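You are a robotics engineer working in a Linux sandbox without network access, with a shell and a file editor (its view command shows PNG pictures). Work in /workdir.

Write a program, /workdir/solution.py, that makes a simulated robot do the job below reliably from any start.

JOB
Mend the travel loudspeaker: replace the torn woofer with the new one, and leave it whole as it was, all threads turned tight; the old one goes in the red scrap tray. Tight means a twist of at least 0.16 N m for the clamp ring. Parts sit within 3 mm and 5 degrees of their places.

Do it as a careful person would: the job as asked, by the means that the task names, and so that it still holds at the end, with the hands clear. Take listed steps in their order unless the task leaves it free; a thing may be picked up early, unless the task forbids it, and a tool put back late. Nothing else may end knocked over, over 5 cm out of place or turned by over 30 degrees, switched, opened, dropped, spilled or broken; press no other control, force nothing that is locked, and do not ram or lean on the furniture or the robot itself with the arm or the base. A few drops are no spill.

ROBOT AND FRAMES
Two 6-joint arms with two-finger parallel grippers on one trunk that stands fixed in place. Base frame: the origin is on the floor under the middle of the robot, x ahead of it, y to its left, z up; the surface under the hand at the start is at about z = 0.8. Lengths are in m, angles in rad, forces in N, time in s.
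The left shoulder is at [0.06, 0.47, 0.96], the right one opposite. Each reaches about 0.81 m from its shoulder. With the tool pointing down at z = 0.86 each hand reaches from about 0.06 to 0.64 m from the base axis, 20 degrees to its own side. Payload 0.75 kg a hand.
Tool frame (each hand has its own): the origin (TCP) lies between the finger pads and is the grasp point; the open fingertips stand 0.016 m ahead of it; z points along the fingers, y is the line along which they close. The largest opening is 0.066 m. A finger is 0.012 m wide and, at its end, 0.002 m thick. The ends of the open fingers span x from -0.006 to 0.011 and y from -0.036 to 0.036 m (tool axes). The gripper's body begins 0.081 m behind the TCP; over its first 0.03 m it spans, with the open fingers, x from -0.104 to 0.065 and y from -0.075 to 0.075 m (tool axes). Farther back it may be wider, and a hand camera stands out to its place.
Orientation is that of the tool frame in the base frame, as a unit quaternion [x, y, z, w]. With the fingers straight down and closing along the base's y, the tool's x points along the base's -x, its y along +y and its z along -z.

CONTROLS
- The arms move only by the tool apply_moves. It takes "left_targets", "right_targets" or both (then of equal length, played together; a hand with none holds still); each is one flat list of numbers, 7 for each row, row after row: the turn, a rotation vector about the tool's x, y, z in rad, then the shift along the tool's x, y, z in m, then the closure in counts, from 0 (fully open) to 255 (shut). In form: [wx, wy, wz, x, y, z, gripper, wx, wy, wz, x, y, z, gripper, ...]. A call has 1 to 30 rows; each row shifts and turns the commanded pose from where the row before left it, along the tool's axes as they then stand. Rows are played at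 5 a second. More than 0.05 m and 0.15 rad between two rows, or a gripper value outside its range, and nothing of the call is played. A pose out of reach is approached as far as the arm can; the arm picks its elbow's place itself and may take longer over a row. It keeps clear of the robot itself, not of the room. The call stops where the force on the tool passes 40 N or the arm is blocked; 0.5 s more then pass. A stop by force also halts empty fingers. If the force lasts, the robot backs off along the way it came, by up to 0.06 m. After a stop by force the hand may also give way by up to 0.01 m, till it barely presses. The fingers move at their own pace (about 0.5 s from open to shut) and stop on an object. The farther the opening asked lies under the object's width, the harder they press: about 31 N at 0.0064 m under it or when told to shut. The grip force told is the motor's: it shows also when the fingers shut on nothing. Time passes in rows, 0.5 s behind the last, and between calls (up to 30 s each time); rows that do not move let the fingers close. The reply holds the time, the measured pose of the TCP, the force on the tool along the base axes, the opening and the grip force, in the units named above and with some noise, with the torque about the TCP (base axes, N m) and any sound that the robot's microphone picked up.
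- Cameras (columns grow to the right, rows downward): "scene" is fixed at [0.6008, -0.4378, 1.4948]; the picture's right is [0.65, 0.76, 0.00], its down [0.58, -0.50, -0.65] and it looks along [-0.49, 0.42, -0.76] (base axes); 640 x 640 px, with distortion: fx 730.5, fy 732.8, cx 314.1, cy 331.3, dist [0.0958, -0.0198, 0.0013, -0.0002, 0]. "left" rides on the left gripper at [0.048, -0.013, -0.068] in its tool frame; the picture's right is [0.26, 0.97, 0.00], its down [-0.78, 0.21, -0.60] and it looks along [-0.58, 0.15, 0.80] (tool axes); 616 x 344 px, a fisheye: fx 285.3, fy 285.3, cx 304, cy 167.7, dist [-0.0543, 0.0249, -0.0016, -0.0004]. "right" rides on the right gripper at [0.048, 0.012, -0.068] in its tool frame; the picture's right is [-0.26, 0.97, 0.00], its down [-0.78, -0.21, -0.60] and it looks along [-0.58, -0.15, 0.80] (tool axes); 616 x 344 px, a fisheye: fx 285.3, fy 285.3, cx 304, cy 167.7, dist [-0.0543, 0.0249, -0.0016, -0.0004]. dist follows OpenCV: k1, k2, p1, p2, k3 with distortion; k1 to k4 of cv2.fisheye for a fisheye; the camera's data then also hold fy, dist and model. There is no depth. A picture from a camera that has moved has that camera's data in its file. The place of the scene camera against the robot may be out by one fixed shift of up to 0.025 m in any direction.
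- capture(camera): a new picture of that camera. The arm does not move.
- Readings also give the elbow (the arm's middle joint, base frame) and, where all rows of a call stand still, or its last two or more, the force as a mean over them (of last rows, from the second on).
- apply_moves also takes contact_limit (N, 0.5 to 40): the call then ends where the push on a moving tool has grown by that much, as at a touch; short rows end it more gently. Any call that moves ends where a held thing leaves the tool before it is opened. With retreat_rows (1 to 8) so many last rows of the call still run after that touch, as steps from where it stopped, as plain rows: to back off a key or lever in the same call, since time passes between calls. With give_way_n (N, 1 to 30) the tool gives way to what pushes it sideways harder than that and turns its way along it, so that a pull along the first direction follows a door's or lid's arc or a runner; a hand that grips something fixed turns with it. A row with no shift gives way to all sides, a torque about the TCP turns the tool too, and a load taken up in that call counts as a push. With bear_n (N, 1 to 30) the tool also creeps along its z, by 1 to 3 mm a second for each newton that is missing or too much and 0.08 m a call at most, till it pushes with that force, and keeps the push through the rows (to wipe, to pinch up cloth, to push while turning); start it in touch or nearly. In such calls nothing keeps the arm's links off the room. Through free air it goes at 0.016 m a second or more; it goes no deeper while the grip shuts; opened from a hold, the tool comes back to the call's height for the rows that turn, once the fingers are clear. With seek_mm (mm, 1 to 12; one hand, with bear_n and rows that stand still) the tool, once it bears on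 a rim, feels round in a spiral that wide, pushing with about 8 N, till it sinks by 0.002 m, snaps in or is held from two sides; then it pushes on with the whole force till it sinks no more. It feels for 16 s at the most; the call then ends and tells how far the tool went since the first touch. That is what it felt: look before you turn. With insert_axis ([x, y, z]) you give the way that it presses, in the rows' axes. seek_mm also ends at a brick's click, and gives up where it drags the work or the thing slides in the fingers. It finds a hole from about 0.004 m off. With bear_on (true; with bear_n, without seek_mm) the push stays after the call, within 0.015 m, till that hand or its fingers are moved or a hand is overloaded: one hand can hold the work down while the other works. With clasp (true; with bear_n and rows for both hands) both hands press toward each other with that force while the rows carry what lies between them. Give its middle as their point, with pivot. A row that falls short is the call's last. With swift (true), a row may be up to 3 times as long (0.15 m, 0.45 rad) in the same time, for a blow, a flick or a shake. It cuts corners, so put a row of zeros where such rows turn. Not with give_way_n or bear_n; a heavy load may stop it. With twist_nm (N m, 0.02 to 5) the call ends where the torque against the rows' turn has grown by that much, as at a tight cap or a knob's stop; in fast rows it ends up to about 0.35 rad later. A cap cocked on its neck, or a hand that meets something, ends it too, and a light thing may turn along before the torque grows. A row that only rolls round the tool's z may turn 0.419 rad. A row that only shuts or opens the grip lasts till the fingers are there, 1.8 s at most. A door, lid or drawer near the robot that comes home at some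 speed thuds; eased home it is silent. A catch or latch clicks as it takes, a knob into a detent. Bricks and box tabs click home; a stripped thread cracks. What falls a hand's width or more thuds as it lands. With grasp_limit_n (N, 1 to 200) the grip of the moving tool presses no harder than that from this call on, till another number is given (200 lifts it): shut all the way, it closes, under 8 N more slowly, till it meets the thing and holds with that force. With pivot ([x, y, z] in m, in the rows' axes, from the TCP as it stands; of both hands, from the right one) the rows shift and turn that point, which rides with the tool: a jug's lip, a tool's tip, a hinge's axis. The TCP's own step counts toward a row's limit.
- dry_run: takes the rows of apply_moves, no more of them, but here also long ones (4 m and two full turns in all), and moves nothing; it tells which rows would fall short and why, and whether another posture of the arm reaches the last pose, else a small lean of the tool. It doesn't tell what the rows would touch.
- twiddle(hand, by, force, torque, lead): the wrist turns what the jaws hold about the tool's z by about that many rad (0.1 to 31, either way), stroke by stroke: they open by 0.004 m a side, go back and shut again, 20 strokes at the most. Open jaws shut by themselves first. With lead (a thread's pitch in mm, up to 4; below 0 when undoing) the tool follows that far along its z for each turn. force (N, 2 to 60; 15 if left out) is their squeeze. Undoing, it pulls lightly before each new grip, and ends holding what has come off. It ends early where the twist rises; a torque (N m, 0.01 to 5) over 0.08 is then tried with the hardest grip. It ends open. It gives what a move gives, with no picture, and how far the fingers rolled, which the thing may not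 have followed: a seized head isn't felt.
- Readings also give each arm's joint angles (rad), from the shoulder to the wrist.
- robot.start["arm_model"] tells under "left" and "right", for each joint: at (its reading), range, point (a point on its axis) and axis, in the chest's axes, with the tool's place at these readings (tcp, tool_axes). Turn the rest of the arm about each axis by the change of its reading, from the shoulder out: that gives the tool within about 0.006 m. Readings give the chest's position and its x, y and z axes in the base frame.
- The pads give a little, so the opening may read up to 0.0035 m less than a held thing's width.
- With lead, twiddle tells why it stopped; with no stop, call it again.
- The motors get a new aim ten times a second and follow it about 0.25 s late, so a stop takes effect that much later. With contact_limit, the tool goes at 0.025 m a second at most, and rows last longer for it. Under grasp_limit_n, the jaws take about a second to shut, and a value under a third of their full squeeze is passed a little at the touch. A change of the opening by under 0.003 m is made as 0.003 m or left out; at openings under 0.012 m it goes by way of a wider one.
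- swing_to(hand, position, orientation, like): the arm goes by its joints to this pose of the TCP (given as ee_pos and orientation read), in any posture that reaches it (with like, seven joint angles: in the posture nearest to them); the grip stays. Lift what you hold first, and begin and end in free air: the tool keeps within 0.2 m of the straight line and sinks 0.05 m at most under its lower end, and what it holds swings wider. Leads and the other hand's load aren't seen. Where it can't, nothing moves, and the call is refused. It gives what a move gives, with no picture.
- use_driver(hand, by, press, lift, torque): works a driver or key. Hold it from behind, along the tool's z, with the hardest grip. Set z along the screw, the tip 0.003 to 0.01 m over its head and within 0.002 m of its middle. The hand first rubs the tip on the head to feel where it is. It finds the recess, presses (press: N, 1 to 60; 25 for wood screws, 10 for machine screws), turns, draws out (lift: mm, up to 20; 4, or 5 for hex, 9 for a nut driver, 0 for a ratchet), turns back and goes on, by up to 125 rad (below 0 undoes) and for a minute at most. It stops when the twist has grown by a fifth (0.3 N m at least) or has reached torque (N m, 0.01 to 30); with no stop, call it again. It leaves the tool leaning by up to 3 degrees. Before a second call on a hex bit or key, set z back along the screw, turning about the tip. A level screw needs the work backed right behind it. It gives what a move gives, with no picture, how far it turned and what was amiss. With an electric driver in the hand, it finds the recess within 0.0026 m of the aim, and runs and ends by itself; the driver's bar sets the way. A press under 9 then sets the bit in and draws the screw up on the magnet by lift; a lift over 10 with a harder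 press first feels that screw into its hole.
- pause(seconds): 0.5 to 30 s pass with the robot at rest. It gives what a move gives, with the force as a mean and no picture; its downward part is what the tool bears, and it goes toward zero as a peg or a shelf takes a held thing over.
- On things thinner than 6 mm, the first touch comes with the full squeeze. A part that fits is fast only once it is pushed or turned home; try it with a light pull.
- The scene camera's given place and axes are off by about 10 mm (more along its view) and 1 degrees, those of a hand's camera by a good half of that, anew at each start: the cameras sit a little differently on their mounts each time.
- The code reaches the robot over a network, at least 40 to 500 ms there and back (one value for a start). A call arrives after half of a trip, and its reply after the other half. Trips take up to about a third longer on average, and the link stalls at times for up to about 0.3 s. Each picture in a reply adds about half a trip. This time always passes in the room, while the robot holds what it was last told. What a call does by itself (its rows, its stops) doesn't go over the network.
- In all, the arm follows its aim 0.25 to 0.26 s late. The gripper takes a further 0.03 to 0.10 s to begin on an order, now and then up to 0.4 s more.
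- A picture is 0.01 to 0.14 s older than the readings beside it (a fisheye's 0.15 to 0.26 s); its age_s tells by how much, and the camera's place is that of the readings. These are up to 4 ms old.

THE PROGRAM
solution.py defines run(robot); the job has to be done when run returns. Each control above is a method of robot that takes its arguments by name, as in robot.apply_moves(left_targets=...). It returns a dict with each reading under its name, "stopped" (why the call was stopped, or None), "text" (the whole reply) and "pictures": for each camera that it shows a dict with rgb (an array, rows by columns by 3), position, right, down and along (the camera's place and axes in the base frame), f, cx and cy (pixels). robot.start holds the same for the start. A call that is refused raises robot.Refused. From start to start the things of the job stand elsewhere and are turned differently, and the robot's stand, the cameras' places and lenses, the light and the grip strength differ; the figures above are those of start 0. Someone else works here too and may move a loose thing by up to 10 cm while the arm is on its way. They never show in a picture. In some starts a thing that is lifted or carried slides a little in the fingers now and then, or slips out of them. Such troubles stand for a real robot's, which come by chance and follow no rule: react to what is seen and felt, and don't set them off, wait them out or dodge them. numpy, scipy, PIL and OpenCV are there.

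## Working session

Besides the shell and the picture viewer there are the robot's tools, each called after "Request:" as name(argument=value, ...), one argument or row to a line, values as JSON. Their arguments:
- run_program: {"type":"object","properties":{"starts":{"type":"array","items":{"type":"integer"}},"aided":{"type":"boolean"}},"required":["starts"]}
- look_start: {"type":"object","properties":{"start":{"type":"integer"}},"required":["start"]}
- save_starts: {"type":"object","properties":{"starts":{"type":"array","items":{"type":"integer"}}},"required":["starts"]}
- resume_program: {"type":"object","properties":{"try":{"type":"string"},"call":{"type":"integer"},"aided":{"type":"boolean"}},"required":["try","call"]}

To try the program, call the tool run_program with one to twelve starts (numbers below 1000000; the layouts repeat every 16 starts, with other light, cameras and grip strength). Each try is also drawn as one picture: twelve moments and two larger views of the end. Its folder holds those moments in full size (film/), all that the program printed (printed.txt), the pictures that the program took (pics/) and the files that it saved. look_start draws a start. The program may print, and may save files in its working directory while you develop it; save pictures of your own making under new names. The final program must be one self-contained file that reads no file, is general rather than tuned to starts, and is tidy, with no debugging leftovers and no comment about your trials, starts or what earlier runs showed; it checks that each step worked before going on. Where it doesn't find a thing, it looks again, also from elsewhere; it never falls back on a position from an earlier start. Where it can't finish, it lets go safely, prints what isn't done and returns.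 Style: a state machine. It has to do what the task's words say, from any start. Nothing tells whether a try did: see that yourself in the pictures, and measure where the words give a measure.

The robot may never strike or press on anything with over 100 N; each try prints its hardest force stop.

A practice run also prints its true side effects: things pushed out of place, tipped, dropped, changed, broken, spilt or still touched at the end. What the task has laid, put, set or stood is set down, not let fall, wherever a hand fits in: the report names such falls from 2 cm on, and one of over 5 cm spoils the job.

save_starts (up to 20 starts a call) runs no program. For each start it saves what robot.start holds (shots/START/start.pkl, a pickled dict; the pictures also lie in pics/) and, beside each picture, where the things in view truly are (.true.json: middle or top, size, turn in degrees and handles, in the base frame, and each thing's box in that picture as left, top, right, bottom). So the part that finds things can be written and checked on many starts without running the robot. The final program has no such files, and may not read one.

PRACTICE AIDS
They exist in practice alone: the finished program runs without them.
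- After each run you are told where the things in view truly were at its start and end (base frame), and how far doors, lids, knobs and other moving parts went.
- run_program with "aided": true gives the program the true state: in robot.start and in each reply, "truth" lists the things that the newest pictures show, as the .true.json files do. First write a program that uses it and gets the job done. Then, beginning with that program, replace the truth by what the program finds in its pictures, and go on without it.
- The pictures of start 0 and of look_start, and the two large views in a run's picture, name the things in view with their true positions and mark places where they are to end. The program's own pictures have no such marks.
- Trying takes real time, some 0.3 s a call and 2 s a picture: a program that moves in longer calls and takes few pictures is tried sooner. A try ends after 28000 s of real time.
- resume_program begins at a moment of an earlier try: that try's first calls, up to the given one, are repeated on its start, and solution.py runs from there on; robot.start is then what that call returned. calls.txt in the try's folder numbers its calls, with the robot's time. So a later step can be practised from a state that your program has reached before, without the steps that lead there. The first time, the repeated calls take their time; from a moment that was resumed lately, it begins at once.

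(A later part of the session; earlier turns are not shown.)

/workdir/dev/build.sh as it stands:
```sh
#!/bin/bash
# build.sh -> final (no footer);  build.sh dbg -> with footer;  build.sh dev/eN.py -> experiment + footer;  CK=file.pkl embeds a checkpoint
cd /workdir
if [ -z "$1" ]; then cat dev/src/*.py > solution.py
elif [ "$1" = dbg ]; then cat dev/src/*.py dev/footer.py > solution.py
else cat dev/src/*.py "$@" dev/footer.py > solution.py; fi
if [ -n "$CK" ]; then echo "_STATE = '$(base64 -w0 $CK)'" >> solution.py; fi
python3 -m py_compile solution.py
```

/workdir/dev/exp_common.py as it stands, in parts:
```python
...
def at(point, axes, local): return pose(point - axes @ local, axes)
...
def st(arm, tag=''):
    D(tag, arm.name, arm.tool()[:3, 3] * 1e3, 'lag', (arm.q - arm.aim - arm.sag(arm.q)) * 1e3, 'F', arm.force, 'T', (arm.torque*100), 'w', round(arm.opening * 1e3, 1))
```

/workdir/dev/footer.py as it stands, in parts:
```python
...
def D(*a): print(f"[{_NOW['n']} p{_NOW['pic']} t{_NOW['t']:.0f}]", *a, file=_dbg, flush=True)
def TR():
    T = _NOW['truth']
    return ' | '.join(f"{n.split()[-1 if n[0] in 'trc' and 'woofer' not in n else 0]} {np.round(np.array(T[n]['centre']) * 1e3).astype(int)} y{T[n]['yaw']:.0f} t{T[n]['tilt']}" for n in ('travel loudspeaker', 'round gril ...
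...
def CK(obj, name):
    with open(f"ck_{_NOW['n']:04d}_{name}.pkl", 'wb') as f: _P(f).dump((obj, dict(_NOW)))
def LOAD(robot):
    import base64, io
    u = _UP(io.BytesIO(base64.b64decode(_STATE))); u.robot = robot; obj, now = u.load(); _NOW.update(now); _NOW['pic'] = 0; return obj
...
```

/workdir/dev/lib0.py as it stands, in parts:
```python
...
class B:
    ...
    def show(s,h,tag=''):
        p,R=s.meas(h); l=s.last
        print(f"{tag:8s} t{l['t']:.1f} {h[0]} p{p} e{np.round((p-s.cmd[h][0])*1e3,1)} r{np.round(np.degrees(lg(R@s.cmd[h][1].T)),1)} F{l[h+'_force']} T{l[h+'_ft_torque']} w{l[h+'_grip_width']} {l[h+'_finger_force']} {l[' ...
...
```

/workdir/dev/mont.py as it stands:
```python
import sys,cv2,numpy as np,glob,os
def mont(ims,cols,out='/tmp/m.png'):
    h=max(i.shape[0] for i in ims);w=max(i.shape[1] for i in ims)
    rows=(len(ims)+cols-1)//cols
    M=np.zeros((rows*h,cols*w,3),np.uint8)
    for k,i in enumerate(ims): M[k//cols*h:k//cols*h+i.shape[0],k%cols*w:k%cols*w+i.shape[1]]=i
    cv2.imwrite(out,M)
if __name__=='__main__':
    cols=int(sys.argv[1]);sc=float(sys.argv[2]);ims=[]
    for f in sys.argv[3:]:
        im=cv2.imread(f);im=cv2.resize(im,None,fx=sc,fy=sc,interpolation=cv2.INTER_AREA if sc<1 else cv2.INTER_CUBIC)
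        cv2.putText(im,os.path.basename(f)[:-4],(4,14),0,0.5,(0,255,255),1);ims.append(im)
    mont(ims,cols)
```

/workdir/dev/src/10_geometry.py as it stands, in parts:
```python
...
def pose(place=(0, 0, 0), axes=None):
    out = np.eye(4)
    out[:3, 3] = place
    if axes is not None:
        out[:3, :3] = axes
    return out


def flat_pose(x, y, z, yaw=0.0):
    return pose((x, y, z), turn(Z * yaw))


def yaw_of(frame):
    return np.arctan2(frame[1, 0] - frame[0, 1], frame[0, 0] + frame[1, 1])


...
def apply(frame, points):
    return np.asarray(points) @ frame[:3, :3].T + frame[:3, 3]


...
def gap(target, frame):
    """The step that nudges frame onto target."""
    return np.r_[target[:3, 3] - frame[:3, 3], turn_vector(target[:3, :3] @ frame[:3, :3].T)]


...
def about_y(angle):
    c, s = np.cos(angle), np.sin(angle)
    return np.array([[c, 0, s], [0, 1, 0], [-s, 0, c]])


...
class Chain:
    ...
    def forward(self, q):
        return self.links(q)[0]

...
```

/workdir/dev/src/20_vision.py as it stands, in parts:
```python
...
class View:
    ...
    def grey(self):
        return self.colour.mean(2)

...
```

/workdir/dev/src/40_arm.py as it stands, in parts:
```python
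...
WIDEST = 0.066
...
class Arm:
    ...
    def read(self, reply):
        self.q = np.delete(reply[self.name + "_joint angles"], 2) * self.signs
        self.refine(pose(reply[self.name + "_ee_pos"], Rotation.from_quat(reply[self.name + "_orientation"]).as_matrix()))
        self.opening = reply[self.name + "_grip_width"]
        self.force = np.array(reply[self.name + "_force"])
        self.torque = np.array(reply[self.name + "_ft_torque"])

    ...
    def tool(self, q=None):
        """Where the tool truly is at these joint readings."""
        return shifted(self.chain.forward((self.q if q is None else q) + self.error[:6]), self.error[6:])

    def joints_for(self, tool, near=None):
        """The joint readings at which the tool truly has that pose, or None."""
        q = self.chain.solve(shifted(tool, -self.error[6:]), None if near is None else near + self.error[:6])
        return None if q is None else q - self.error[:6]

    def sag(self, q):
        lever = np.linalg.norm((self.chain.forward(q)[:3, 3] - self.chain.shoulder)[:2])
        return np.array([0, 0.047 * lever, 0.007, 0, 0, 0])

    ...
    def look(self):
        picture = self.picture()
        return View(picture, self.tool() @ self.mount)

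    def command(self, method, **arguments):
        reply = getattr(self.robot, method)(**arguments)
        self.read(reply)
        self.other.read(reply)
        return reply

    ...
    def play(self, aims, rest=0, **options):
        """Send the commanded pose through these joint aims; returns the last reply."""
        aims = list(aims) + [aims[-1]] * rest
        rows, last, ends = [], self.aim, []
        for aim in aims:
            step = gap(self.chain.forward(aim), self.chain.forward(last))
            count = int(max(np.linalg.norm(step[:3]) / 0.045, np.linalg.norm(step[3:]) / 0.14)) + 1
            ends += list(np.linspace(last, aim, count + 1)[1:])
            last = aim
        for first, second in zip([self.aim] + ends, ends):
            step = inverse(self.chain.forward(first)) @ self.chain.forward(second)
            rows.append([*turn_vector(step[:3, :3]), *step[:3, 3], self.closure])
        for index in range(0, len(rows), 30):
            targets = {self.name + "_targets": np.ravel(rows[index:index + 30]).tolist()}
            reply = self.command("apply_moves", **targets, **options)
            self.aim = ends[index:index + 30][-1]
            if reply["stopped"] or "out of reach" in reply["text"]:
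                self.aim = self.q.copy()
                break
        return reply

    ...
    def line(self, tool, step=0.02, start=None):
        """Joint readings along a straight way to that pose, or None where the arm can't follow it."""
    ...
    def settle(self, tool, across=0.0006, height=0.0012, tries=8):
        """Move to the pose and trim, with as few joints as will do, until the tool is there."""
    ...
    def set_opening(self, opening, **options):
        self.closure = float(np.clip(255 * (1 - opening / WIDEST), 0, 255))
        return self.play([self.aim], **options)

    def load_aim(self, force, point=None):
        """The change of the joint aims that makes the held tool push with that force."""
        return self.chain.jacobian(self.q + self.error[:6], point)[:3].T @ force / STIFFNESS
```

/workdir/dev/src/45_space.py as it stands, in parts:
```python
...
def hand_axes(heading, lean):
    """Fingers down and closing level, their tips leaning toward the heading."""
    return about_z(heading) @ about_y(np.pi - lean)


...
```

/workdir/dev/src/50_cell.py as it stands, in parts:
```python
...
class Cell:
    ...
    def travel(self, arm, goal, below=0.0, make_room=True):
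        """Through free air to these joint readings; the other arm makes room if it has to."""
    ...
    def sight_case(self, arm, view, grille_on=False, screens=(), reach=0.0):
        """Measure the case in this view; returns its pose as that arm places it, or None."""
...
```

```bash
cd /workdir; cat > dev/show.sh <<'E'
#!/bin/bash
# show.sh run [from] : compact dbg.txt
sed 's/  */ /g; s/\[ /[/g; s/ \]/]/g' /workdir/runs/$1*/dbg.txt | cut -c1-${W:-210} | tail -n +${2:-1}
E
chmod +x dev/show.sh; dev/show.sh 009 9; ls runs/009_start12 runs/009_start12/pics | tail -22
```

```text
[22 p12 t34] plan [135. -30.] [255. -30.] 23.5864501244009 114 132
[24 p13 t39] learn right 191 1.0 miss [0.5 -0.7 -0.9 -0.3 -0.1 0.] rest [0.1 -0.1 -0.3 -0.1 -0. 0.] case [343.3 10.7] -83.5 err [-0.2 -0.5 0.3 -1.2 2. -0.8] [-0. 0.3 -2.4]
[30 p13 t47] settle right 5 True [0.1 -0.3 -0.4 0.1 0.3 0.4]
[30 p13 t47] right [347.2 -40.9 861.5] lag [-0.4 -0.4 0.6 -1.3 -0. 2.7] F [0.4 0.7 -0.4] T [2. -2. -2.] w 0.0
[31 p13 t48] right [348.5 -39.9 856.6] lag [-4.3 -26.1 -1.8 7.1 -2.8 -8.9] F [-0.8 -1.7 8.8] T [4. 1. 0.] w 0.0
[32 p13 t49] press right [348.6 -39.8 856.1] lag [-3.3 -79.7 -17.4 15. -16.4 -4.2] F [1. -1.9 30.2] T [8. 8. 3.] w 0.0
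[35 p14 t62] learn left 120 0.6 miss [-0.6 -0.4 -0.1 -0.4 0.5 0.] rest [-0.2 -0. -0.1 -0.2 0.3 0.] case [344.6 10.8] -83.7 err [-1.1 0.2 -0.7 1.2 -1.3 2.2] [-0.8 -0.7 -0.8]
[37 p15 t64] learn left 104 0.57 miss [0.2 -0.1 -0.2 -0.2 -0.1 0.] rest [0.1 -0. -0.2 -0.1 -0.1 0.] case [344.7 10.8] -83.7 err [-1.1 0.2 -0.7 1.1 -1.3 2.2] [-0.8 -0.8 -0.3]
[43 p15 t70] settle left 6 True [-0.3 0.1 1. -0.1 -0.1 0.3]
[45 p16 t72] shut left [340. 15.4 859.4] lag [-1.7 0. 0.9 10.5 -0.2 -11.3] F [1.4 -0.6 -0.4] T [-13. 6. -8.] w 56.6
[47 p17 t73] pull left [339.3 15.6 859.8] lag [1.4 26.9 -3.3 -6.3 -1.5 9.4] F [6.2 -9.9 -10.] T [15. 0. 7.] w 56.6
[47 p17 t73] [1.3 -0.2 27.9]
[48 p18 t73] loudspeaker [349 -16 824] y-83 t0 | grille [345 15 852] y-82 t0 | ring [345 15 851] y-83 t0 | torn [345 15 843] y-83 t0 | new [248 19 812] y157 t0
[49 p18 t75] pull left [339.1 15.7 859.8] lag [0.9 32.9 -7.3 -5.4 -4.3 4.6] F [7.7 -10.7 -10.] T [-16. -3. -3.] w 56.6
[49 p18 t75] [1.8 0.8 27.1]
[50 p19 t75] loudspeaker [348 -16 824] y-82 t0 | grille [344 15 852] y-82 t0 | ring [344 15 851] y-82 t0 | torn [344 15 843] y-82 t0 | new [248 19 812] y157 t0
[51 p19 t76] pull left [338.1 16.2 859.8] lag [-1.7 37.9 -1.9 3.1 -2.2 -5.7] F [5.2 -8.8 -11.4] T [4. -1. 6.] w 56.6
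[51 p19 t76] [1. 2.1 27.5]
[52 p20 t76] loudspeaker [348 -15 824] y-82 t0 | grille [343 16 852] y-82 t0 | ring [343 16 851] y-82 t0 | torn [343 16 843] y-82 t0 | new [248 19 812] y157 t0
[53 p20 t77] >> apply_moves ['heard: pop']
[53 p20 t77] pull left [338.8 15.4 870.9] lag [-3.2 22.7 -3.2 -1.8 2. 1.2] F [0.5 -0.7 -4.1] T [-9. -4. -1.] w 56.6
[53 p20 t77] [1.7 1.5 26.5]
[54 p21 t77] loudspeaker [348 -15 824] y-82 t0 | grille [344 15 863] y-82 t1 | ring [343 16 851] y-82 t0 | torn [343 16 843] y-82 t0 | new [248 19 812] y157 t0
[55 p21 t78] pull left [339. 15.9 874.1] lag [-3. 21. -0.4 2.9 -0.2 -1.6] F [1.2 0.1 -2.9] T [-10. -4. -4.] w 56.6
[55 p21 t78] [0.8 1.2 27.]
[56 p22 t78] loudspeaker [348 -15 824] y-82 t0 | grille [344 15 867] y-82 t1 | ring [343 16 851] y-82 t0 | torn [343 16 843] y-82 t0 | new [248 19 812] y157 t0
[57 p22 t80] pull left [338.7 16.4 877.1] lag [-2.9 18.9 3.4 2.8 -3.3 -6.9] F [-0.1 -0.7 -2.1] T [-10. -5. -3.] w 56.6
[57 p22 t80] [1.1 1.3 28.2]
[58 p23 t80] loudspeaker [348 -15 824] y-82 t0 | grille [344 16 870] y-82 t1 | ring [343 16 851] y-82 t0 | torn [343 16 843] y-82 t0 | new [248 19 812] y157 t0
[59 p23 t81] pull left [338.2 17.5 877.2] lag [-2.7 5.1 3.9 1.5 0.4 -2.7] F [-0.4 -0.2 -1.6] T [-6. -3. -1.] w 56.6
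[59 p23 t81] [1.5 0.2 27.9]
[60 p24 t81] loudspeaker [348 -15 824] y-82 t0 | grille [343 17 870] y-82 t0 | ring [343 16 851] y-82 t0 | torn [343 16 843] y-82 t0 | new [248 19 812] y157 t0
[61 p24 t82] pull left [338.2 17. 882.6] lag [-0.2 20.6 -0.9 -4.3 7.7 -1.1] F [0.4 0.3 -2.2] T [-9. -9. -4.] w 56.6
[61 p24 t82] [0.5 -1.2 27.7]
[62 p25 t82] loudspeaker [348 -15 824] y-82 t0 | grille [343 16 875] y-82 t1 | ring [343 16 851] y-82 t0 | torn [343 16 843] y-82 t0 | new [248 19 812] y157 t0
[69 p27 t93] loudspeaker [347 -15 824] y-82 t0 | grille [450 42 821] y-83 t1 | ring [343 16 851] y-82 t0 | torn [343 16 843] y-82 t0 | new [248 19 812] y157 t0
[70 p27 t95] >> apply_moves ["stopped in row 6 (left hand): the force on the tool changed by as much as was asked; the commanded pose now lies on the row's line, as far along as the tool got"]
[70 p27 t95] down left [447.7 41. 818.7] lag [0. -26.8 -7. 0. 0. 0.] F [-0.6 -0.3 -0.3] T [-6. 1. 1.] w 56.6
[71 p28 t95] loudspeaker [347 -15 824] y-82 t0 | grille [452 41 811] y-83 t1 | ring [343 16 851] y-82 t0 | torn [343 16 843] y-82 t0 | new [248 19 812] y157 t0
[75 p29 t99] loudspeaker [347 -15 824] y-82 t0 | grille [452 42 810] y-83 t0 | ring [343 16 851] y-82 t0 | torn [343 16 843] y-82 t0 | new [248 19 812] y157 t0
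[77 p30 t106] learn left 186 0.9 miss [-2.4 -0.2 0. 0.1 -0. 0.9] rest [-0.5 0. 0.1 0.1 -0.2 0.7] case [343.8 11.2] -83.6 err [-1.1 0.1 -0.5 1.3 -1.5 2.3] [-0.7 -0.6 -0.]
[79 p31 t107] learn left 155 0.81 miss [-0.1 0.2 0.3 0.1 -0.6 0.7] rest [-0. 0.1 0.1 0.1 -0.6 0.5] case [343.7 11.2] -83.6 err [-1.1 0.2 -0.5 1.2 -1.5 2.5] [-0.7 -0.7 0.3]
[81 p32 t111] learn left 149 1.03 miss [0.3 0.9 0.2 0.4 -0.2 0.6] rest [-0. 0.3 0.2 0.3 -0.2 0.4] case [343.8 11.1] -83.6 err [-1.1 0.2 -0.5 1.2 -1.6 2.7] [-0.7 -0.6 0.5]
[83 p33 t113] learn left 163 1.02 miss [0.1 0. 0. 0.2 -0.2 0.4] rest [-0. -0. 0. 0.2 -0.2 0.3] case [343.8 11.1] -83.6 err [-1.1 0.2 -0.5 1.1 -1.6 2.8] [-0.7 -0.6 0.5]
[83 p33 t113] loudspeaker [347 -15 824] y-82 t0 | grille [452 42 810] y-83 t0 | ring [343 16 851] y-82 t0 | torn [343 16 843] y-82 t0 | new [248 19 812] y157 t0
070_left.json
070_left.png
072_left.json
072_left.png
074_left.json
074_left.png
076_left.json
076_left.png
083_left.json
083_left.png
085_left.json
085_left.png
090_left.json
090_left.png
093_left.json
093_left.png
095_left.json
095_left.png
098_left.json
098_left.png
100_left.json
100_left.png
```

```bash
cd /workdir/runs/009_start12/pics; python3 ../../../dev/mont.py 2 1.4 093_left.png 095_left.png 098_left.png 100_left.png
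```

```text
(no output)
```

View /tmp/m.png

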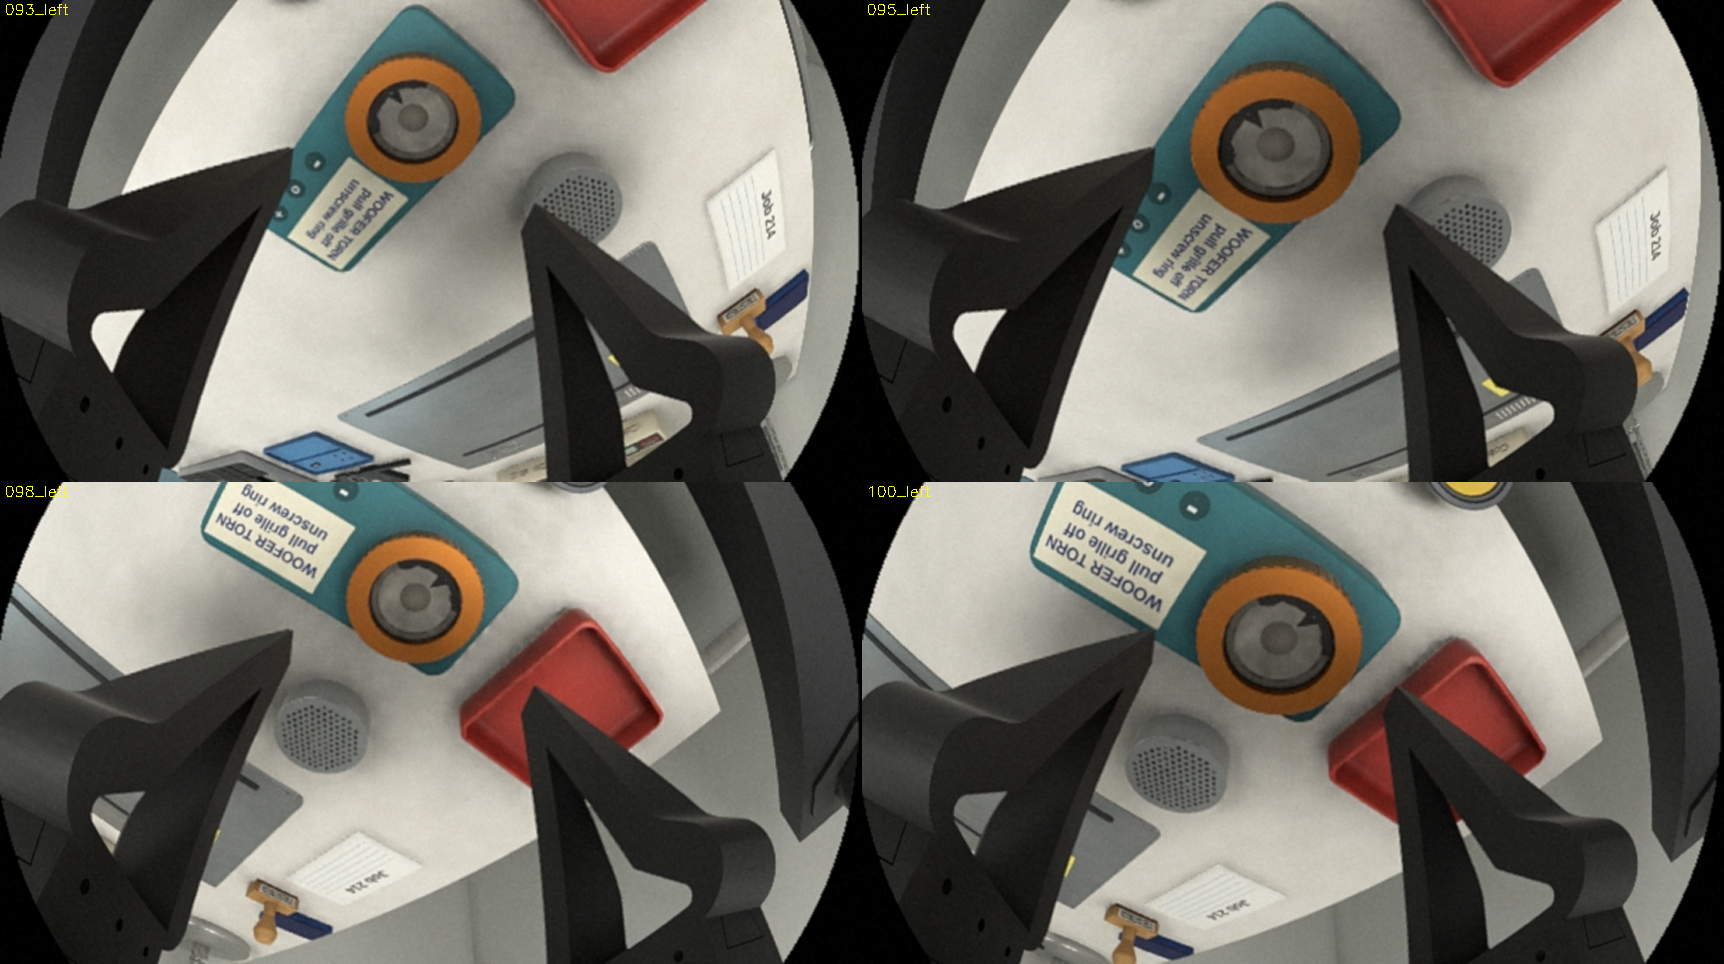

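```bash
cd /workdir; ls runs/009_start12/*.pkl
cat > dev/e9.py <<'E'
def run(robot):
    c = LOAD(robot); P = c.left
    axes = hand_axes(-1.0, 0)
    c.travel(P, P.joints_for(at(apply(c.case, Z * 0.07), axes, Z * 0.016)))
    S = c.sight_case(P, P.look()); D(P.q)
    P.settle(at(apply(S, Z * 0.0455), axes, Z * 0.016)); P.look()
    P.set_opening(0.0); st(P, 'shut'); P.look(); D(TR())
    for i in range(5):
        P.play([P.aim - np.eye(6)[5] * 0.03], rest=2); st(P, 'roll'); P.look(); D(TR())
    P.play([P.aim + P.load_aim(-Z * 20)], rest=2); st(P, 'press'); P.look(); D(TR())
    for i in range(8):
        P.play([P.aim - np.eye(6)[5] * 0.03 * (1 + i // 4 * 3)], rest=2); st(P, 'roll'); P.look(); D(TR())
    P.play([P.q - P.sag(P.q)], rest=1); st(P)
    for i in range(3):
        r = P.command('twiddle', hand='left', by=-3.14, force=15, lead=-2.0); st(P, 'twiddled'); P.look(); D(TR()); D(P.q)
E
CK=runs/009_start12/ck_0083_open.pkl dev/build.sh dev/exp_common.py dev/e9.py
```

```text
runs/009_start12/ck_0046_gripped.pkl
runs/009_start12/ck_0083_open.pkl
runs/009_start12/log.pkl
```

Request:
resume_program(
  try="runs/009_start12",
  call=83,
  aided=true,
)

```text
start 12: the program ran to its end; ended at 242 s after 45 calls; force stops 0; side effects: none; picture: runs/010_start12/film.png
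truly, at the start (base frame, m): travel loudspeaker middle [0.349, -0.016, 0.824], turned -83.0 degrees; new woofer middle [0.248, 0.019, 0.812], turned 157.0 degrees; clamp ring middle [0.345, 0.015, 0.851], turned -83.0 degrees; round grille middle [0.345, 0.015, 0.852], turned -83.0 degrees; torn woofer middle [0.345, 0.015, 0.843], turned -83.0 degrees; red scrap tray top [0.34, 0.14, 0.804], turned -87.0 degrees; scrap tray middle [0.34, 0.14, 0.812], turned -87.0 degrees; index card middle [0.59, 0.165, 0.801], turned 0.0 degrees; rubber stamp middle [0.695, 0.135, 0.833], turned -90.0 degrees; fault note middle [0.66, 0.02, 0.802], turned -82.0 degrees; bottom cover middle [0.651, -0.1, 0.802], turned -88.0 degrees; ink pad middle [0.75, 0.195, 0.805], turned -90.0 degrees
truly, at the end (base frame, m): travel loudspeaker middle [0.353, 0.046, 0.824], turned 59.0 degrees; new woofer middle [0.248, 0.019, 0.812], turned 157.0 degrees; clamp ring middle [0.337, 0.019, 0.853], turned 137.0 degrees; round grille middle [0.462, 0.063, 0.81], turned -108.0 degrees; torn woofer middle [0.338, 0.019, 0.843], turned 60.0 degrees; red scrap tray top [0.328, 0.16, 0.804], turned -80.0 degrees; scrap tray middle [0.328, 0.16, 0.812], turned -80.0 degrees; index card middle [0.59, 0.165, 0.801], turned 0.0 degrees; fault note middle [0.66, 0.02, 0.802], turned -82.0 degrees; bottom cover middle [0.651, -0.1, 0.802], turned -88.0 degrees; screw tray middle [0.6, -0.405, 0.804], turned -90.0 degrees; battery link middle [0.624, -0.439, 0.804], turned -82.0 degrees; board screw middle [0.614, -0.378, 0.805], turned -50.0 degrees; board screw middle [0.614, -0.359, 0.805], turned -90.0 degrees; board screw middle [0.63, -0.382, 0.805], turned 30.0 degrees; rubber stamp middle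 [0.695, 0.135, 0.833], turned -90.0 degrees
```

```bash
cd /workdir; W=400 dev/show.sh 010 | sed 's/| grille[^|]*//; s/| new.*//'
```

```text
[85 p1 t117] learn left 158 0.79 miss [-0.4 -0.6 0. -0. -0.6 0.2] rest [-0.1 -0.1 -0. 0. -0.5 0.2] case [343.7 11.2] -83.6 err [-1. 0.2 -0.5 1.1 -1.6 2.9] [-0.6 -0.7 0.7]
[85 p1 t117] [-1. 0.7 1. -0. 1.4 -0.1]
[90 p1 t123] settle left 5 True [0.3 -0. 0.7 -0.3 -0.1 -0.1]
[92 p2 t125] shut left [343.7 11.6 862.2] lag [1.5 0.9 -13.4 -0.3 3.4 1.6] F [2.6 -6. 1.7] T [7. -6. -1.] w 48.9
[93 p3 t125] loudspeaker [347 -15 824] y-82 t0 | ring [343 15 851] y-82 t0 | torn [343 16 843] y-82 t0 
[94 p3 t126] roll left [343.4 11.5 862.2] lag [1. 0.5 -12.7 -0.4 3. 20.4] F [1.1 -1.3 -0.2] T [-17. -7. -13.] w 48.9
[95 p4 t126] loudspeaker [347 -15 824] y-81 t0 | ring [342 16 851] y-81 t0 | torn [343 16 843] y-81 t0 
[96 p4 t128] roll left [343.2 11.6 862.2] lag [0.3 0.4 -12.4 1. 3.6 24.3] F [2.3 -3.9 3.3] T [-25. 13. -31.] w 48.9
[97 p5 t128] loudspeaker [347 -15 824] y-80 t0 | ring [342 16 851] y-80 t0 | torn [342 16 843] y-81 t0 
[98 p5 t129] roll left [342.9 11.8 862.4] lag [0.2 -1.4 -9.8 0.5 2.6 25.6] F [3.3 -3.7 3.6] T [7. 3. -27.] w 48.9
[99 p6 t129] loudspeaker [348 -15 824] y-80 t0 | ring [342 16 851] y-78 t0 | torn [342 16 843] y-80 t0 
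[100 p6 t130] roll left [342.3 11.7 862.2] lag [-1.3 -1.4 -9. 1.7 2.6 23.4] F [0.3 -0.8 1.9] T [-20. 1. -24.] w 48.9
[101 p7 t130] loudspeaker [348 -15 824] y-78 t0 | ring [342 16 851] y-76 t0 | torn [342 16 843] y-78 t0 
[102 p7 t132] roll left [341.8 11.5 862.2] lag [-1. -1.7 -8.5 -1.7 2.5 15.1] F [-1.6 0.8 0.] T [-14. -11. -10.] w 48.9
[103 p8 t132] loudspeaker [348 -15 824] y-76 t0 | ring [341 15 851] y-74 t0 | torn [341 15 844] y-76 t0 
[104 p8 t133] press left [342.2 11.7 862.2] lag [-0.8 -72.4 -26.2 -0.2 4.5 14.9] F [-2.6 5.4 23.2] T [-12. -8. -20.] w 48.9
[105 p9 t133] loudspeaker [348 -15 824] y-76 t0 | ring [341 15 851] y-74 t0 | torn [341 15 843] y-76 t0 
[106 p9 t135] roll left [342.4 11.7 861.1] lag [-1. -70. -26.9 1.2 3.7 22.8] F [0.1 0.1 22.5] T [2. 4. -38.] w 49.0
[107 p10 t135] loudspeaker [348 -15 824] y-76 t0 | ring [341 15 851] y-74 t0 | torn [341 15 843] y-76 t0 
[108 p10 t136] roll left [342.4 11.7 860.8] lag [-0.8 -69.8 -26.1 0.7 2.6 25.3] F [1.5 -2.8 23.] T [2. 8. -32.] w 49.0
[109 p11 t136] loudspeaker [348 -15 824] y-76 t0 | ring [341 15 851] y-72 t0 | torn [341 15 843] y-76 t0 
[110 p11 t138] roll left [342.1 11.8 860.6] lag [-0.6 -69.5 -26. -0.9 3.5 28.1] F [1.8 -2.1 23.4] T [2. 7. -31.] w 49.0
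[111 p12 t138] loudspeaker [348 -15 824] y-76 t0 | ring [341 15 851] y-71 t0 | torn [341 15 843] y-76 t0 
[112 p12 t139] roll left [342. 11.8 860.3] lag [-1.6 -69.9 -24.2 1.4 1.4 26.8] F [1.6 -2. 23.3] T [-1. 1. -38.] w 49.0
[113 p13 t139] loudspeaker [348 -15 824] y-76 t0 | ring [341 15 851] y-70 t0 | torn [341 16 843] y-76 t0 
[114 p13 t140] roll left [342. 11.8 860.2] lag [-1.4 -69.6 -24.3 0.9 1.4 20.5] F [0. 2.5 23.3] T [-10. -5. -19.] w 49.0
[115 p14 t140] loudspeaker [348 -15 824] y-76 t0 | ring [341 15 851] y-62 t0 | torn [341 16 843] y-76 t0 
[116 p14 t142] roll left [341.9 11.8 860.] lag [-1.4 -67.2 -28.3 0.4 6.2 18.9] F [-0.4 -0.8 23.] T [-8. -3. -17.] w 49.0
[117 p15 t142] loudspeaker [348 -15 824] y-76 t0 | ring [341 15 851] y-55 t0 | torn [341 16 843] y-76 t0 
[118 p15 t143] roll left [341.7 11.8 859.8] lag [-1.9 -68.3 -25.7 0.9 3.5 8.] F [2.4 -3.8 24.5] T [0. 8. -4.] w 49.0
[119 p16 t143] loudspeaker [348 -15 824] y-76 t0 | ring [341 15 851] y-48 t0 | torn [341 16 843] y-76 t0 
[120 p16 t145] roll left [341.7 11.7 859.5] lag [-2.2 -66. -28.8 1.4 6.4 8.7] F [1.2 -2.4 24.6] T [4. 6. -5.] w 49.0
[121 p17 t145] loudspeaker [348 -15 824] y-76 t0 | ring [341 15 851] y-41 t0 | torn [341 16 843] y-76 t0 
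[122 p17 t146] left [341.3 11.8 859.7] lag [-0.4 1.5 -3.8 -0.3 7.4 0.6] F [-2.5 3.9 -3.9] T [-6. -5. 2.] w 49.0
[123 p17 t182] >> twiddle ['fingers rolled: -3.142', 'strokes: 3']
[123 p17 t182] twiddled left [344. 12.9 858.6] lag [3.8 7.6 -11.4 3. 12.1 26.1] F [1.4 -1.3 0.2] T [3. 5. 2.] w 66.0
[124 p18 t182] loudspeaker [366 35 824] y33 t0 | ring [340 18 852] y138 t0 | torn [340 18 843] y35 t0 
[124 p18 t182] [-1. 0.8 1.1 -0. 1.3 -0.8]
[125 p18 t212] >> twiddle ['fingers rolled: -3.142', 'strokes: 3']
[125 p18 t212] twiddled left [342. 12.8 859.6] lag [-0.1 1.5 -3.5 4.7 9.1 35.9] F [-0.9 1.2 -0.2] T [-6. -9. 1.] w 66.0
[126 p19 t212] loudspeaker [367 35 824] y36 t0 | ring [342 17 852] y-42 t0 | torn [342 16 843] y38 t0 
[126 p19 t212] [-1. 0.8 1.1 -0. 1.3 -0.8]
[127 p19 t242] >> twiddle ['fingers rolled: -3.142', 'strokes: 3']
[127 p19 t242] twiddled left [341.2 14.7 858.5] lag [-1.2 -8.5 19.3 9.7 -7.2 49.8] F [-0.7 0.3 -0.4] T [-6. -6. 2.] w 66.0
[128 p20 t242] loudspeaker [353 46 824] y59 t0 | ring [337 19 853] y137 t0 | torn [338 19 843] y60 t0 
[128 p20 t242] [-1. 0.7 1.1 -0. 1.3 -0.8]
```

```bash
cd /workdir
python3 - <<'E'
p='dev/src/40_arm.py'
s=open(p).read()
s=s.replace("""            step = gap(self.chain.forward(aim), self.chain.forward(last))
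            count = int(max(np.linalg.norm(step[:3]) / 0.045, np.linalg.norm(step[3:]) / 0.14)) + 1
""","""            step = gap(self.chain.forward(aim), self.chain.forward(last))
            count = int(max(np.linalg.norm(step[:3]) / 0.045, abs(aim - last).max() / 0.14, np.linalg.norm(step[3:]) / 0.14)) + 1
            if np.allclose(aim[:5], last[:5], rtol=0, atol=1e-9):
                count = int(abs(aim[5] - last[5]) / 0.3) + 1
""")
open(p,'w').write(s)
E
cat > dev/e10.py <<'E'
J6 = np.eye(6)[5]
def run(robot):
    c = LOAD(robot); P = c.left
    q = P.joints_for(at(apply(c.case, Z * 0.07), hand_axes(-1.0, 0), Z * 0.016)); q[5] = 2.85
    axes = hand_axes(yaw_of(P.tool(q) @ pose(axes=about_y(np.pi))), 0)
    c.travel(P, q); tip = 0.0455
    for stroke in range(4):
        S = c.sight_case(P, P.look())
        if S is None: S = c.case
        S = flat_pose(*S[:3, 3], yaw_of(S))
        P.settle(at(apply(S, Z * tip), axes, Z * 0.016))
        P.set_opening(0.0); st(P, 'shut')
        P.play([P.q - P.sag(P.q) + P.load_aim(-Z * (24 if stroke == 0 else 16))], rest=1); st(P, 'press'); P.look(); D(TR())
        for i in range(6):
            P.play([P.aim - J6 * 0.95], rest=2); st(P, 'roll'); P.look(); D(TR())
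        P.play([P.q - P.sag(P.q)], rest=1); st(P); CK(c, 'turned')
        P.set_opening(WIDEST)
        P.play([P.aim + J6 * 5.7]); P.look(); D(TR()); tip += 0.0015
E
CK=runs/009_start12/ck_0083_open.pkl dev/build.sh dev/exp_common.py dev/e10.py
```

```text
(no output)
```

Request:
resume_program(
  try="runs/009_start12",
  call=83,
  aided=true,
)

```text
start 12: the program ran to its end; ended at 249 s after 117 calls; force stops 1, the hardest at 40 N; side effects: none; picture: runs/011_start12/film.png
truly, at the start (base frame, m): travel loudspeaker middle [0.349, -0.016, 0.824], turned -83.0 degrees; new woofer middle [0.248, 0.019, 0.812], turned 157.0 degrees; clamp ring middle [0.345, 0.015, 0.851], turned -83.0 degrees; round grille middle [0.345, 0.015, 0.852], turned -83.0 degrees; torn woofer middle [0.345, 0.015, 0.843], turned -83.0 degrees; red scrap tray top [0.34, 0.14, 0.804], turned -87.0 degrees; scrap tray middle [0.34, 0.14, 0.812], turned -87.0 degrees; index card middle [0.59, 0.165, 0.801], turned 0.0 degrees; rubber stamp middle [0.695, 0.135, 0.833], turned -90.0 degrees; fault note middle [0.66, 0.02, 0.802], turned -82.0 degrees; bottom cover middle [0.651, -0.1, 0.802], turned -88.0 degrees; ink pad middle [0.75, 0.195, 0.805], turned -90.0 degrees
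truly, at the end (base frame, m): travel loudspeaker middle [0.341, -0.014, 0.824], turned -67.0 degrees; new woofer middle [0.248, 0.019, 0.812], turned 157.0 degrees; clamp ring middle [0.329, 0.015, 0.855], turned -156.0 degrees; round grille middle [0.452, 0.042, 0.81], turned -83.0 degrees; torn woofer middle [0.329, 0.015, 0.843], turned -67.0 degrees; red scrap tray top [0.34, 0.14, 0.804], turned -87.0 degrees; scrap tray middle [0.34, 0.14, 0.812], turned -87.0 degrees; index card middle [0.59, 0.165, 0.801], turned 0.0 degrees; bottom cover middle [0.651, -0.1, 0.802], turned -88.0 degrees; screw tray middle [0.6, -0.405, 0.804], turned -90.0 degrees; battery link middle [0.624, -0.439, 0.804], turned -82.0 degrees; board screw middle [0.614, -0.378, 0.805], turned -50.0 degrees; board screw middle [0.614, -0.359, 0.805], turned -90.0 degrees; board screw middle [0.63, -0.382, 0.805], turned 30.0 degrees; board screw middle [0.63, -0.363, 0.805], turned -10.0 degrees; right-channel speaker middle [0.702, -0.392, 0.805], turned -90.0 degrees
```

```bash
cd /workdir; W=400 dev/show.sh 011 | sed 's/| grille[^|]*//; s/| torn.*//; s/lag \[[^]]*\]//; s/loudspeaker/L/; s/ p[0-9]* t[0-9]*//' | tr '\n' ' ' | sed 's/\(\[[0-9]*\] \(roll\|shut\|press\|learn\|settle\|>>\)\)/\n\1/g' | cut -c1-200
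```

```text
[86] learn left 114 0.81 miss [-1.2 0.7 0.2 -0.1 -0.1 0.2] rest [-0.4 0.3 0.1 -0.2 -0.2 0.2] case [343.7 11.2] -83.6 err [-1.1 0.2 -0.5 1.2 -1.7 2.9] [-0.6 -0.7 0.6] 
[94] settle left 8 True [0.4 -0.4 0.9 -0.2 0.4 -0.1] 
[95] shut left [343.8 11.1 862.5]  F [1.3 -1.2 2.1] T [13. 4. 1.] w 50.1 
[96] press left [344.2 11.2 858.2]  F [-4.8 6.4 24.4] T [-5. -28. 4.] w 50.1 [97] L [347 -15 824] y-82 t0 | ring [343 15 851] y-82 t0  
[98] roll left [340.9 9.9 858.5]  F [-2.3 3.1 30.5] T [-25. -6. -24.] w 49.3 [99] L [348 -15 824] y-82 t0 | ring [343 15 851] y-39 t0  
[100] roll left [342.7 7.2 858.3]  F [1.7 -4.6 24.1] T [-4. -12. -7.] w 49.1 [101] L [348 -15 824] y-82 t0 | ring [343 15 851] y15 t0  
[102] roll left [346.5 7.7 858.2]  F [4.7 -7.9 27.3] T [3. -18. -19.] w 49.0 [103] L [347 -15 824] y-82 t0 | ring [343 15 852] y69 t0  
[104] roll left [348.7 10.8 858.]  F [2.7 -1.7 28.8] T [-10. -6. -10.] w 49.0 [105] L [347 -15 824] y-82 t0 | ring [343 16 852] y124 t0  
[106] roll left [347.3 13.1 858.3]  F [-3.3 5.3 33.1] T [-72. -77. -52.] w 49.1 [107] L [348 -15 824] y-82 t0 | ring [343 15 852] y176 t0  
[108] >> apply_moves ['stopped in row 4 (left hand): the force on the tool passed its limit at 40 N (the readings are from after the stop); the commanded pose is now the measured one'] 
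[108] roll left [344.9 13.2 858.6]  F [-1.5 -1.4 1.1] T [16. -3. 13.] w 49.0 [109] L [348 -15 824] y-81 t0 | ring [343 15 852] y-151 t0  [110] left [345. 12.9 858.6]  F [1.9 -4.6 -5.2] T [26. 8. -1.] 
[112] >> apply_moves ['left hand out of reach, approached as far as the arm can: row 20 (row 20: joint 6 at its end (1 is at the shoulder); short by 0.001 m and 0.227 rad)'] [113] L [348 -16 824] y-82
[114] learn left 90 0.77 miss [0.2 -0.5 -0.1 -0.2 -0.2 0.1] rest [0.1 -0.2 -0.1 -0.2 -0.1 0.1] case [343.7 11.2] -83.6 err [-1.1 0.2 -0.5 1.2 -1.6 2.9] [-0.6 -0.7 0.7] 
[123] settle left 9 False [0.1 -1.3 9.6 -1.1 -0.8 0.3] 
[124] shut left [344.2 10.1 872.5]  F [1.3 -0.8 5.1] T [-9. 22. 1.] w 49.7 
[125] press left [344.3 10.1 872.5]  F [3.9 -5.5 8.3] T [-1. 11. 4.] w 49.7 [126] L [348 -16 824] y-82 t0 | ring [343 14 852] y-152 t0  
[127] roll left [344.5 10.5 872.9]  F [1. -1. 2.4] T [-3. -5. -5.] w 49.7 [128] L [348 -16 824] y-82 t0 | ring [343 14 853] y-98 t0  
[129] roll left [344.5 10.8 873.1]  F [0.3 0.6 5.3] T [-10. -30. -3.] w 49.7 [130] L [348 -16 824] y-82 t0 | ring [343 15 853] y-44 t0  
[131] roll left [344.8 10.9 873.8]  F [0.3 0.5 5.1] T [15. -34. -6.] w 49.7 [132] L [348 -16 824] y-82 t1 | ring [344 15 853] y11 t1  
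[133] roll left [344.3 11.4 874.4]  F [-0.4 1.5 4.8] T [23. -16. -3.] w 49.7 [134] L [350 -16 826] y-80 t2 | ring [344 15 854] y66 t2  
[135] roll left [343.4 10.9 874.8]  F [1.8 -4.3 7.] T [29. 23. -3.] w 49.5 [136] L [351 -15 825] y-77 t2 | ring [343 15 854] y121 t2  
[137] roll left [344.7 11.3 874.7]  F [2.2 -0.7 6.7] T [7. 14. -7.] w 49.5 [138] L [353 -13 824] y-75 t1 | ring [344 16 854] y175 t1  [139] left [344.7 10. 877.2]  F [-0.1 -0.1 -6.] T [-5. -4. -3.] w 
[152] settle left 9 False [0.3 -1.6 12.1 -1.1 -0.7 -0.4] 
[153] shut left [343.9 9.1 877.3]  F [0.1 0.3 0.6] T [2. 1. -2.] w 0.0 
[154] press left [343.8 9.3 877.]  F [4.1 -3.6 7.8] T [8. 2. 3.] w 0.0 [155] L [344 -16 824] y-67 t0 | ring [332 12 854] y-173 t0  
[156] roll left [342.3 9. 877.5]  F [2.7 -2.8 7.5] T [8. -2. -6.] w 0.0 [157] L [344 -16 824] y-67 t0 | ring [332 12 854] y-156 t0  
[158] roll left [344.1 10.3 877.6]  F [2.5 -3.1 4.9] T [4. -3. -4.] w 0.0 [159] L [344 -16 824] y-67 t0 | ring [332 12 854] y-132 t0  
[160] roll left [348.3 12.9 878.]  F [2.6 -1.1 4.6] T [6. -5. -5.] w 0.0 [161] L [344 -16 824] y-67 t0 | ring [332 12 854] y-122 t0  
[162] roll left [347.7 12.3 877.6]  F [5.3 -2.3 4.9] T [7. -4. 1.] w 0.0 [163] L [344 -16 824] y-67 t0 | ring [332 12 854] y-122 t0  
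[164] roll left [344.4 11.2 876.9]  F [1.6 -2.4 1.4] T [8. 1. -4.] w 0.0 [165] L [344 -16 824] y-67 t0 | ring [332 12 854] y-121 t0  
[166] roll left [342.7 10.7 876.]  F [1.8 -2.3 1.4] T [7. 3. 1.] w 0.0 [167] L [344 -16 824] y-67 t0 | ring [332 12 854] y-121 t0  [168] left [343. 9.7 888.4]  F [0.9 -1.6 -0.8] T [1. 0. 2.] w 0.0 [17
[172] learn left 103 0.77 miss [-12. -2.7 0. -0.1 -0.2 14.7] rest [0.1 -0. -0. -0.1 -0.2 0.] case [331.4 8.7] -68.9 err [-1.1 0.2 -0.5 1.2 -1.6 2.9] [-0.6 -0.8 0.7] 
[181] settle left 9 False [0.3 -2.8 5.8 -0.8 -0. -0.7] 
[182] shut left [332.5 6.2 871.7]  F [-1.3 3.4 0.9] T [-8. 15. 0.] w 49.1 
[183] press left [332.7 6.3 871.6]  F [1.2 -0.7 3.4] T [-6. 15. 6.] w 49.1 [184] L [343 -17 824] y-67 t0 | ring [331 11 854] y-122 t0  
[185] roll left [333. 7.4 871.8]  F [1.7 1.2 5.4] T [-27. -6. -2.] w 49.1 [186] L [343 -17 824] y-67 t0 | ring [331 11 854] y-68 t0  
[187] roll left [332.4 8.3 871.8]  F [-1.6 3. 4.7] T [-15. -22. -11.] w 49.1 [188] L [343 -17 824] y-67 t0 | ring [331 11 854] y-13 t0  
[189] roll left [331.6 8. 871.9]  F [-3.6 2.7 5.3] T [1. -21. -2.] w 49.1 [190] L [343 -17 824] y-67 t0 | ring [331 11 855] y41 t0  
[191] roll left [330.8 7.2 872.]  F [-0.2 -1.2 5.9] T [42. -2. -6.] w 49.1 [192] L [343 -17 824] y-67 t0 | ring [331 11 855] y95 t0  
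[193] roll left [331.3 6.6 872.2]  F [1.5 -2.1 6.9] T [6. -5. -9.] w 49.1 [194] L [343 -17 824] y-67 t0 | ring [331 11 855] y150 t0  
[195] roll left [332.3 6.3 872.4]  F [1.1 -0.6 3.1] T [-9. -30. -3.] w 49.1 [196] L [343 -17 824] y-67 t0 | ring [331 11 855] y-156 t0  [197] left [331.1 6.6 877.2]  F [2.3 -3.8 -6.4] T [1. -5. -1.] w
```

```bash
cd /workdir/runs/011_start12/pics; ls *.png | head -20 | tr '\n' ' '; python3 ../../../dev/mont.py 3 1.0 $(ls *_left.png | sed -n '2,10p')
```

```text
102_left.png 106_left.png 119_left.png 121_left.png 123_left.png 126_left.png 128_left.png 130_left.png 132_left.png 137_left.png 138_left.png 152_left.png 154_left.png 156_left.png 158_left.png 160_left.png 163_left.png 165_left.png 169_left.png 170_left.png 
```

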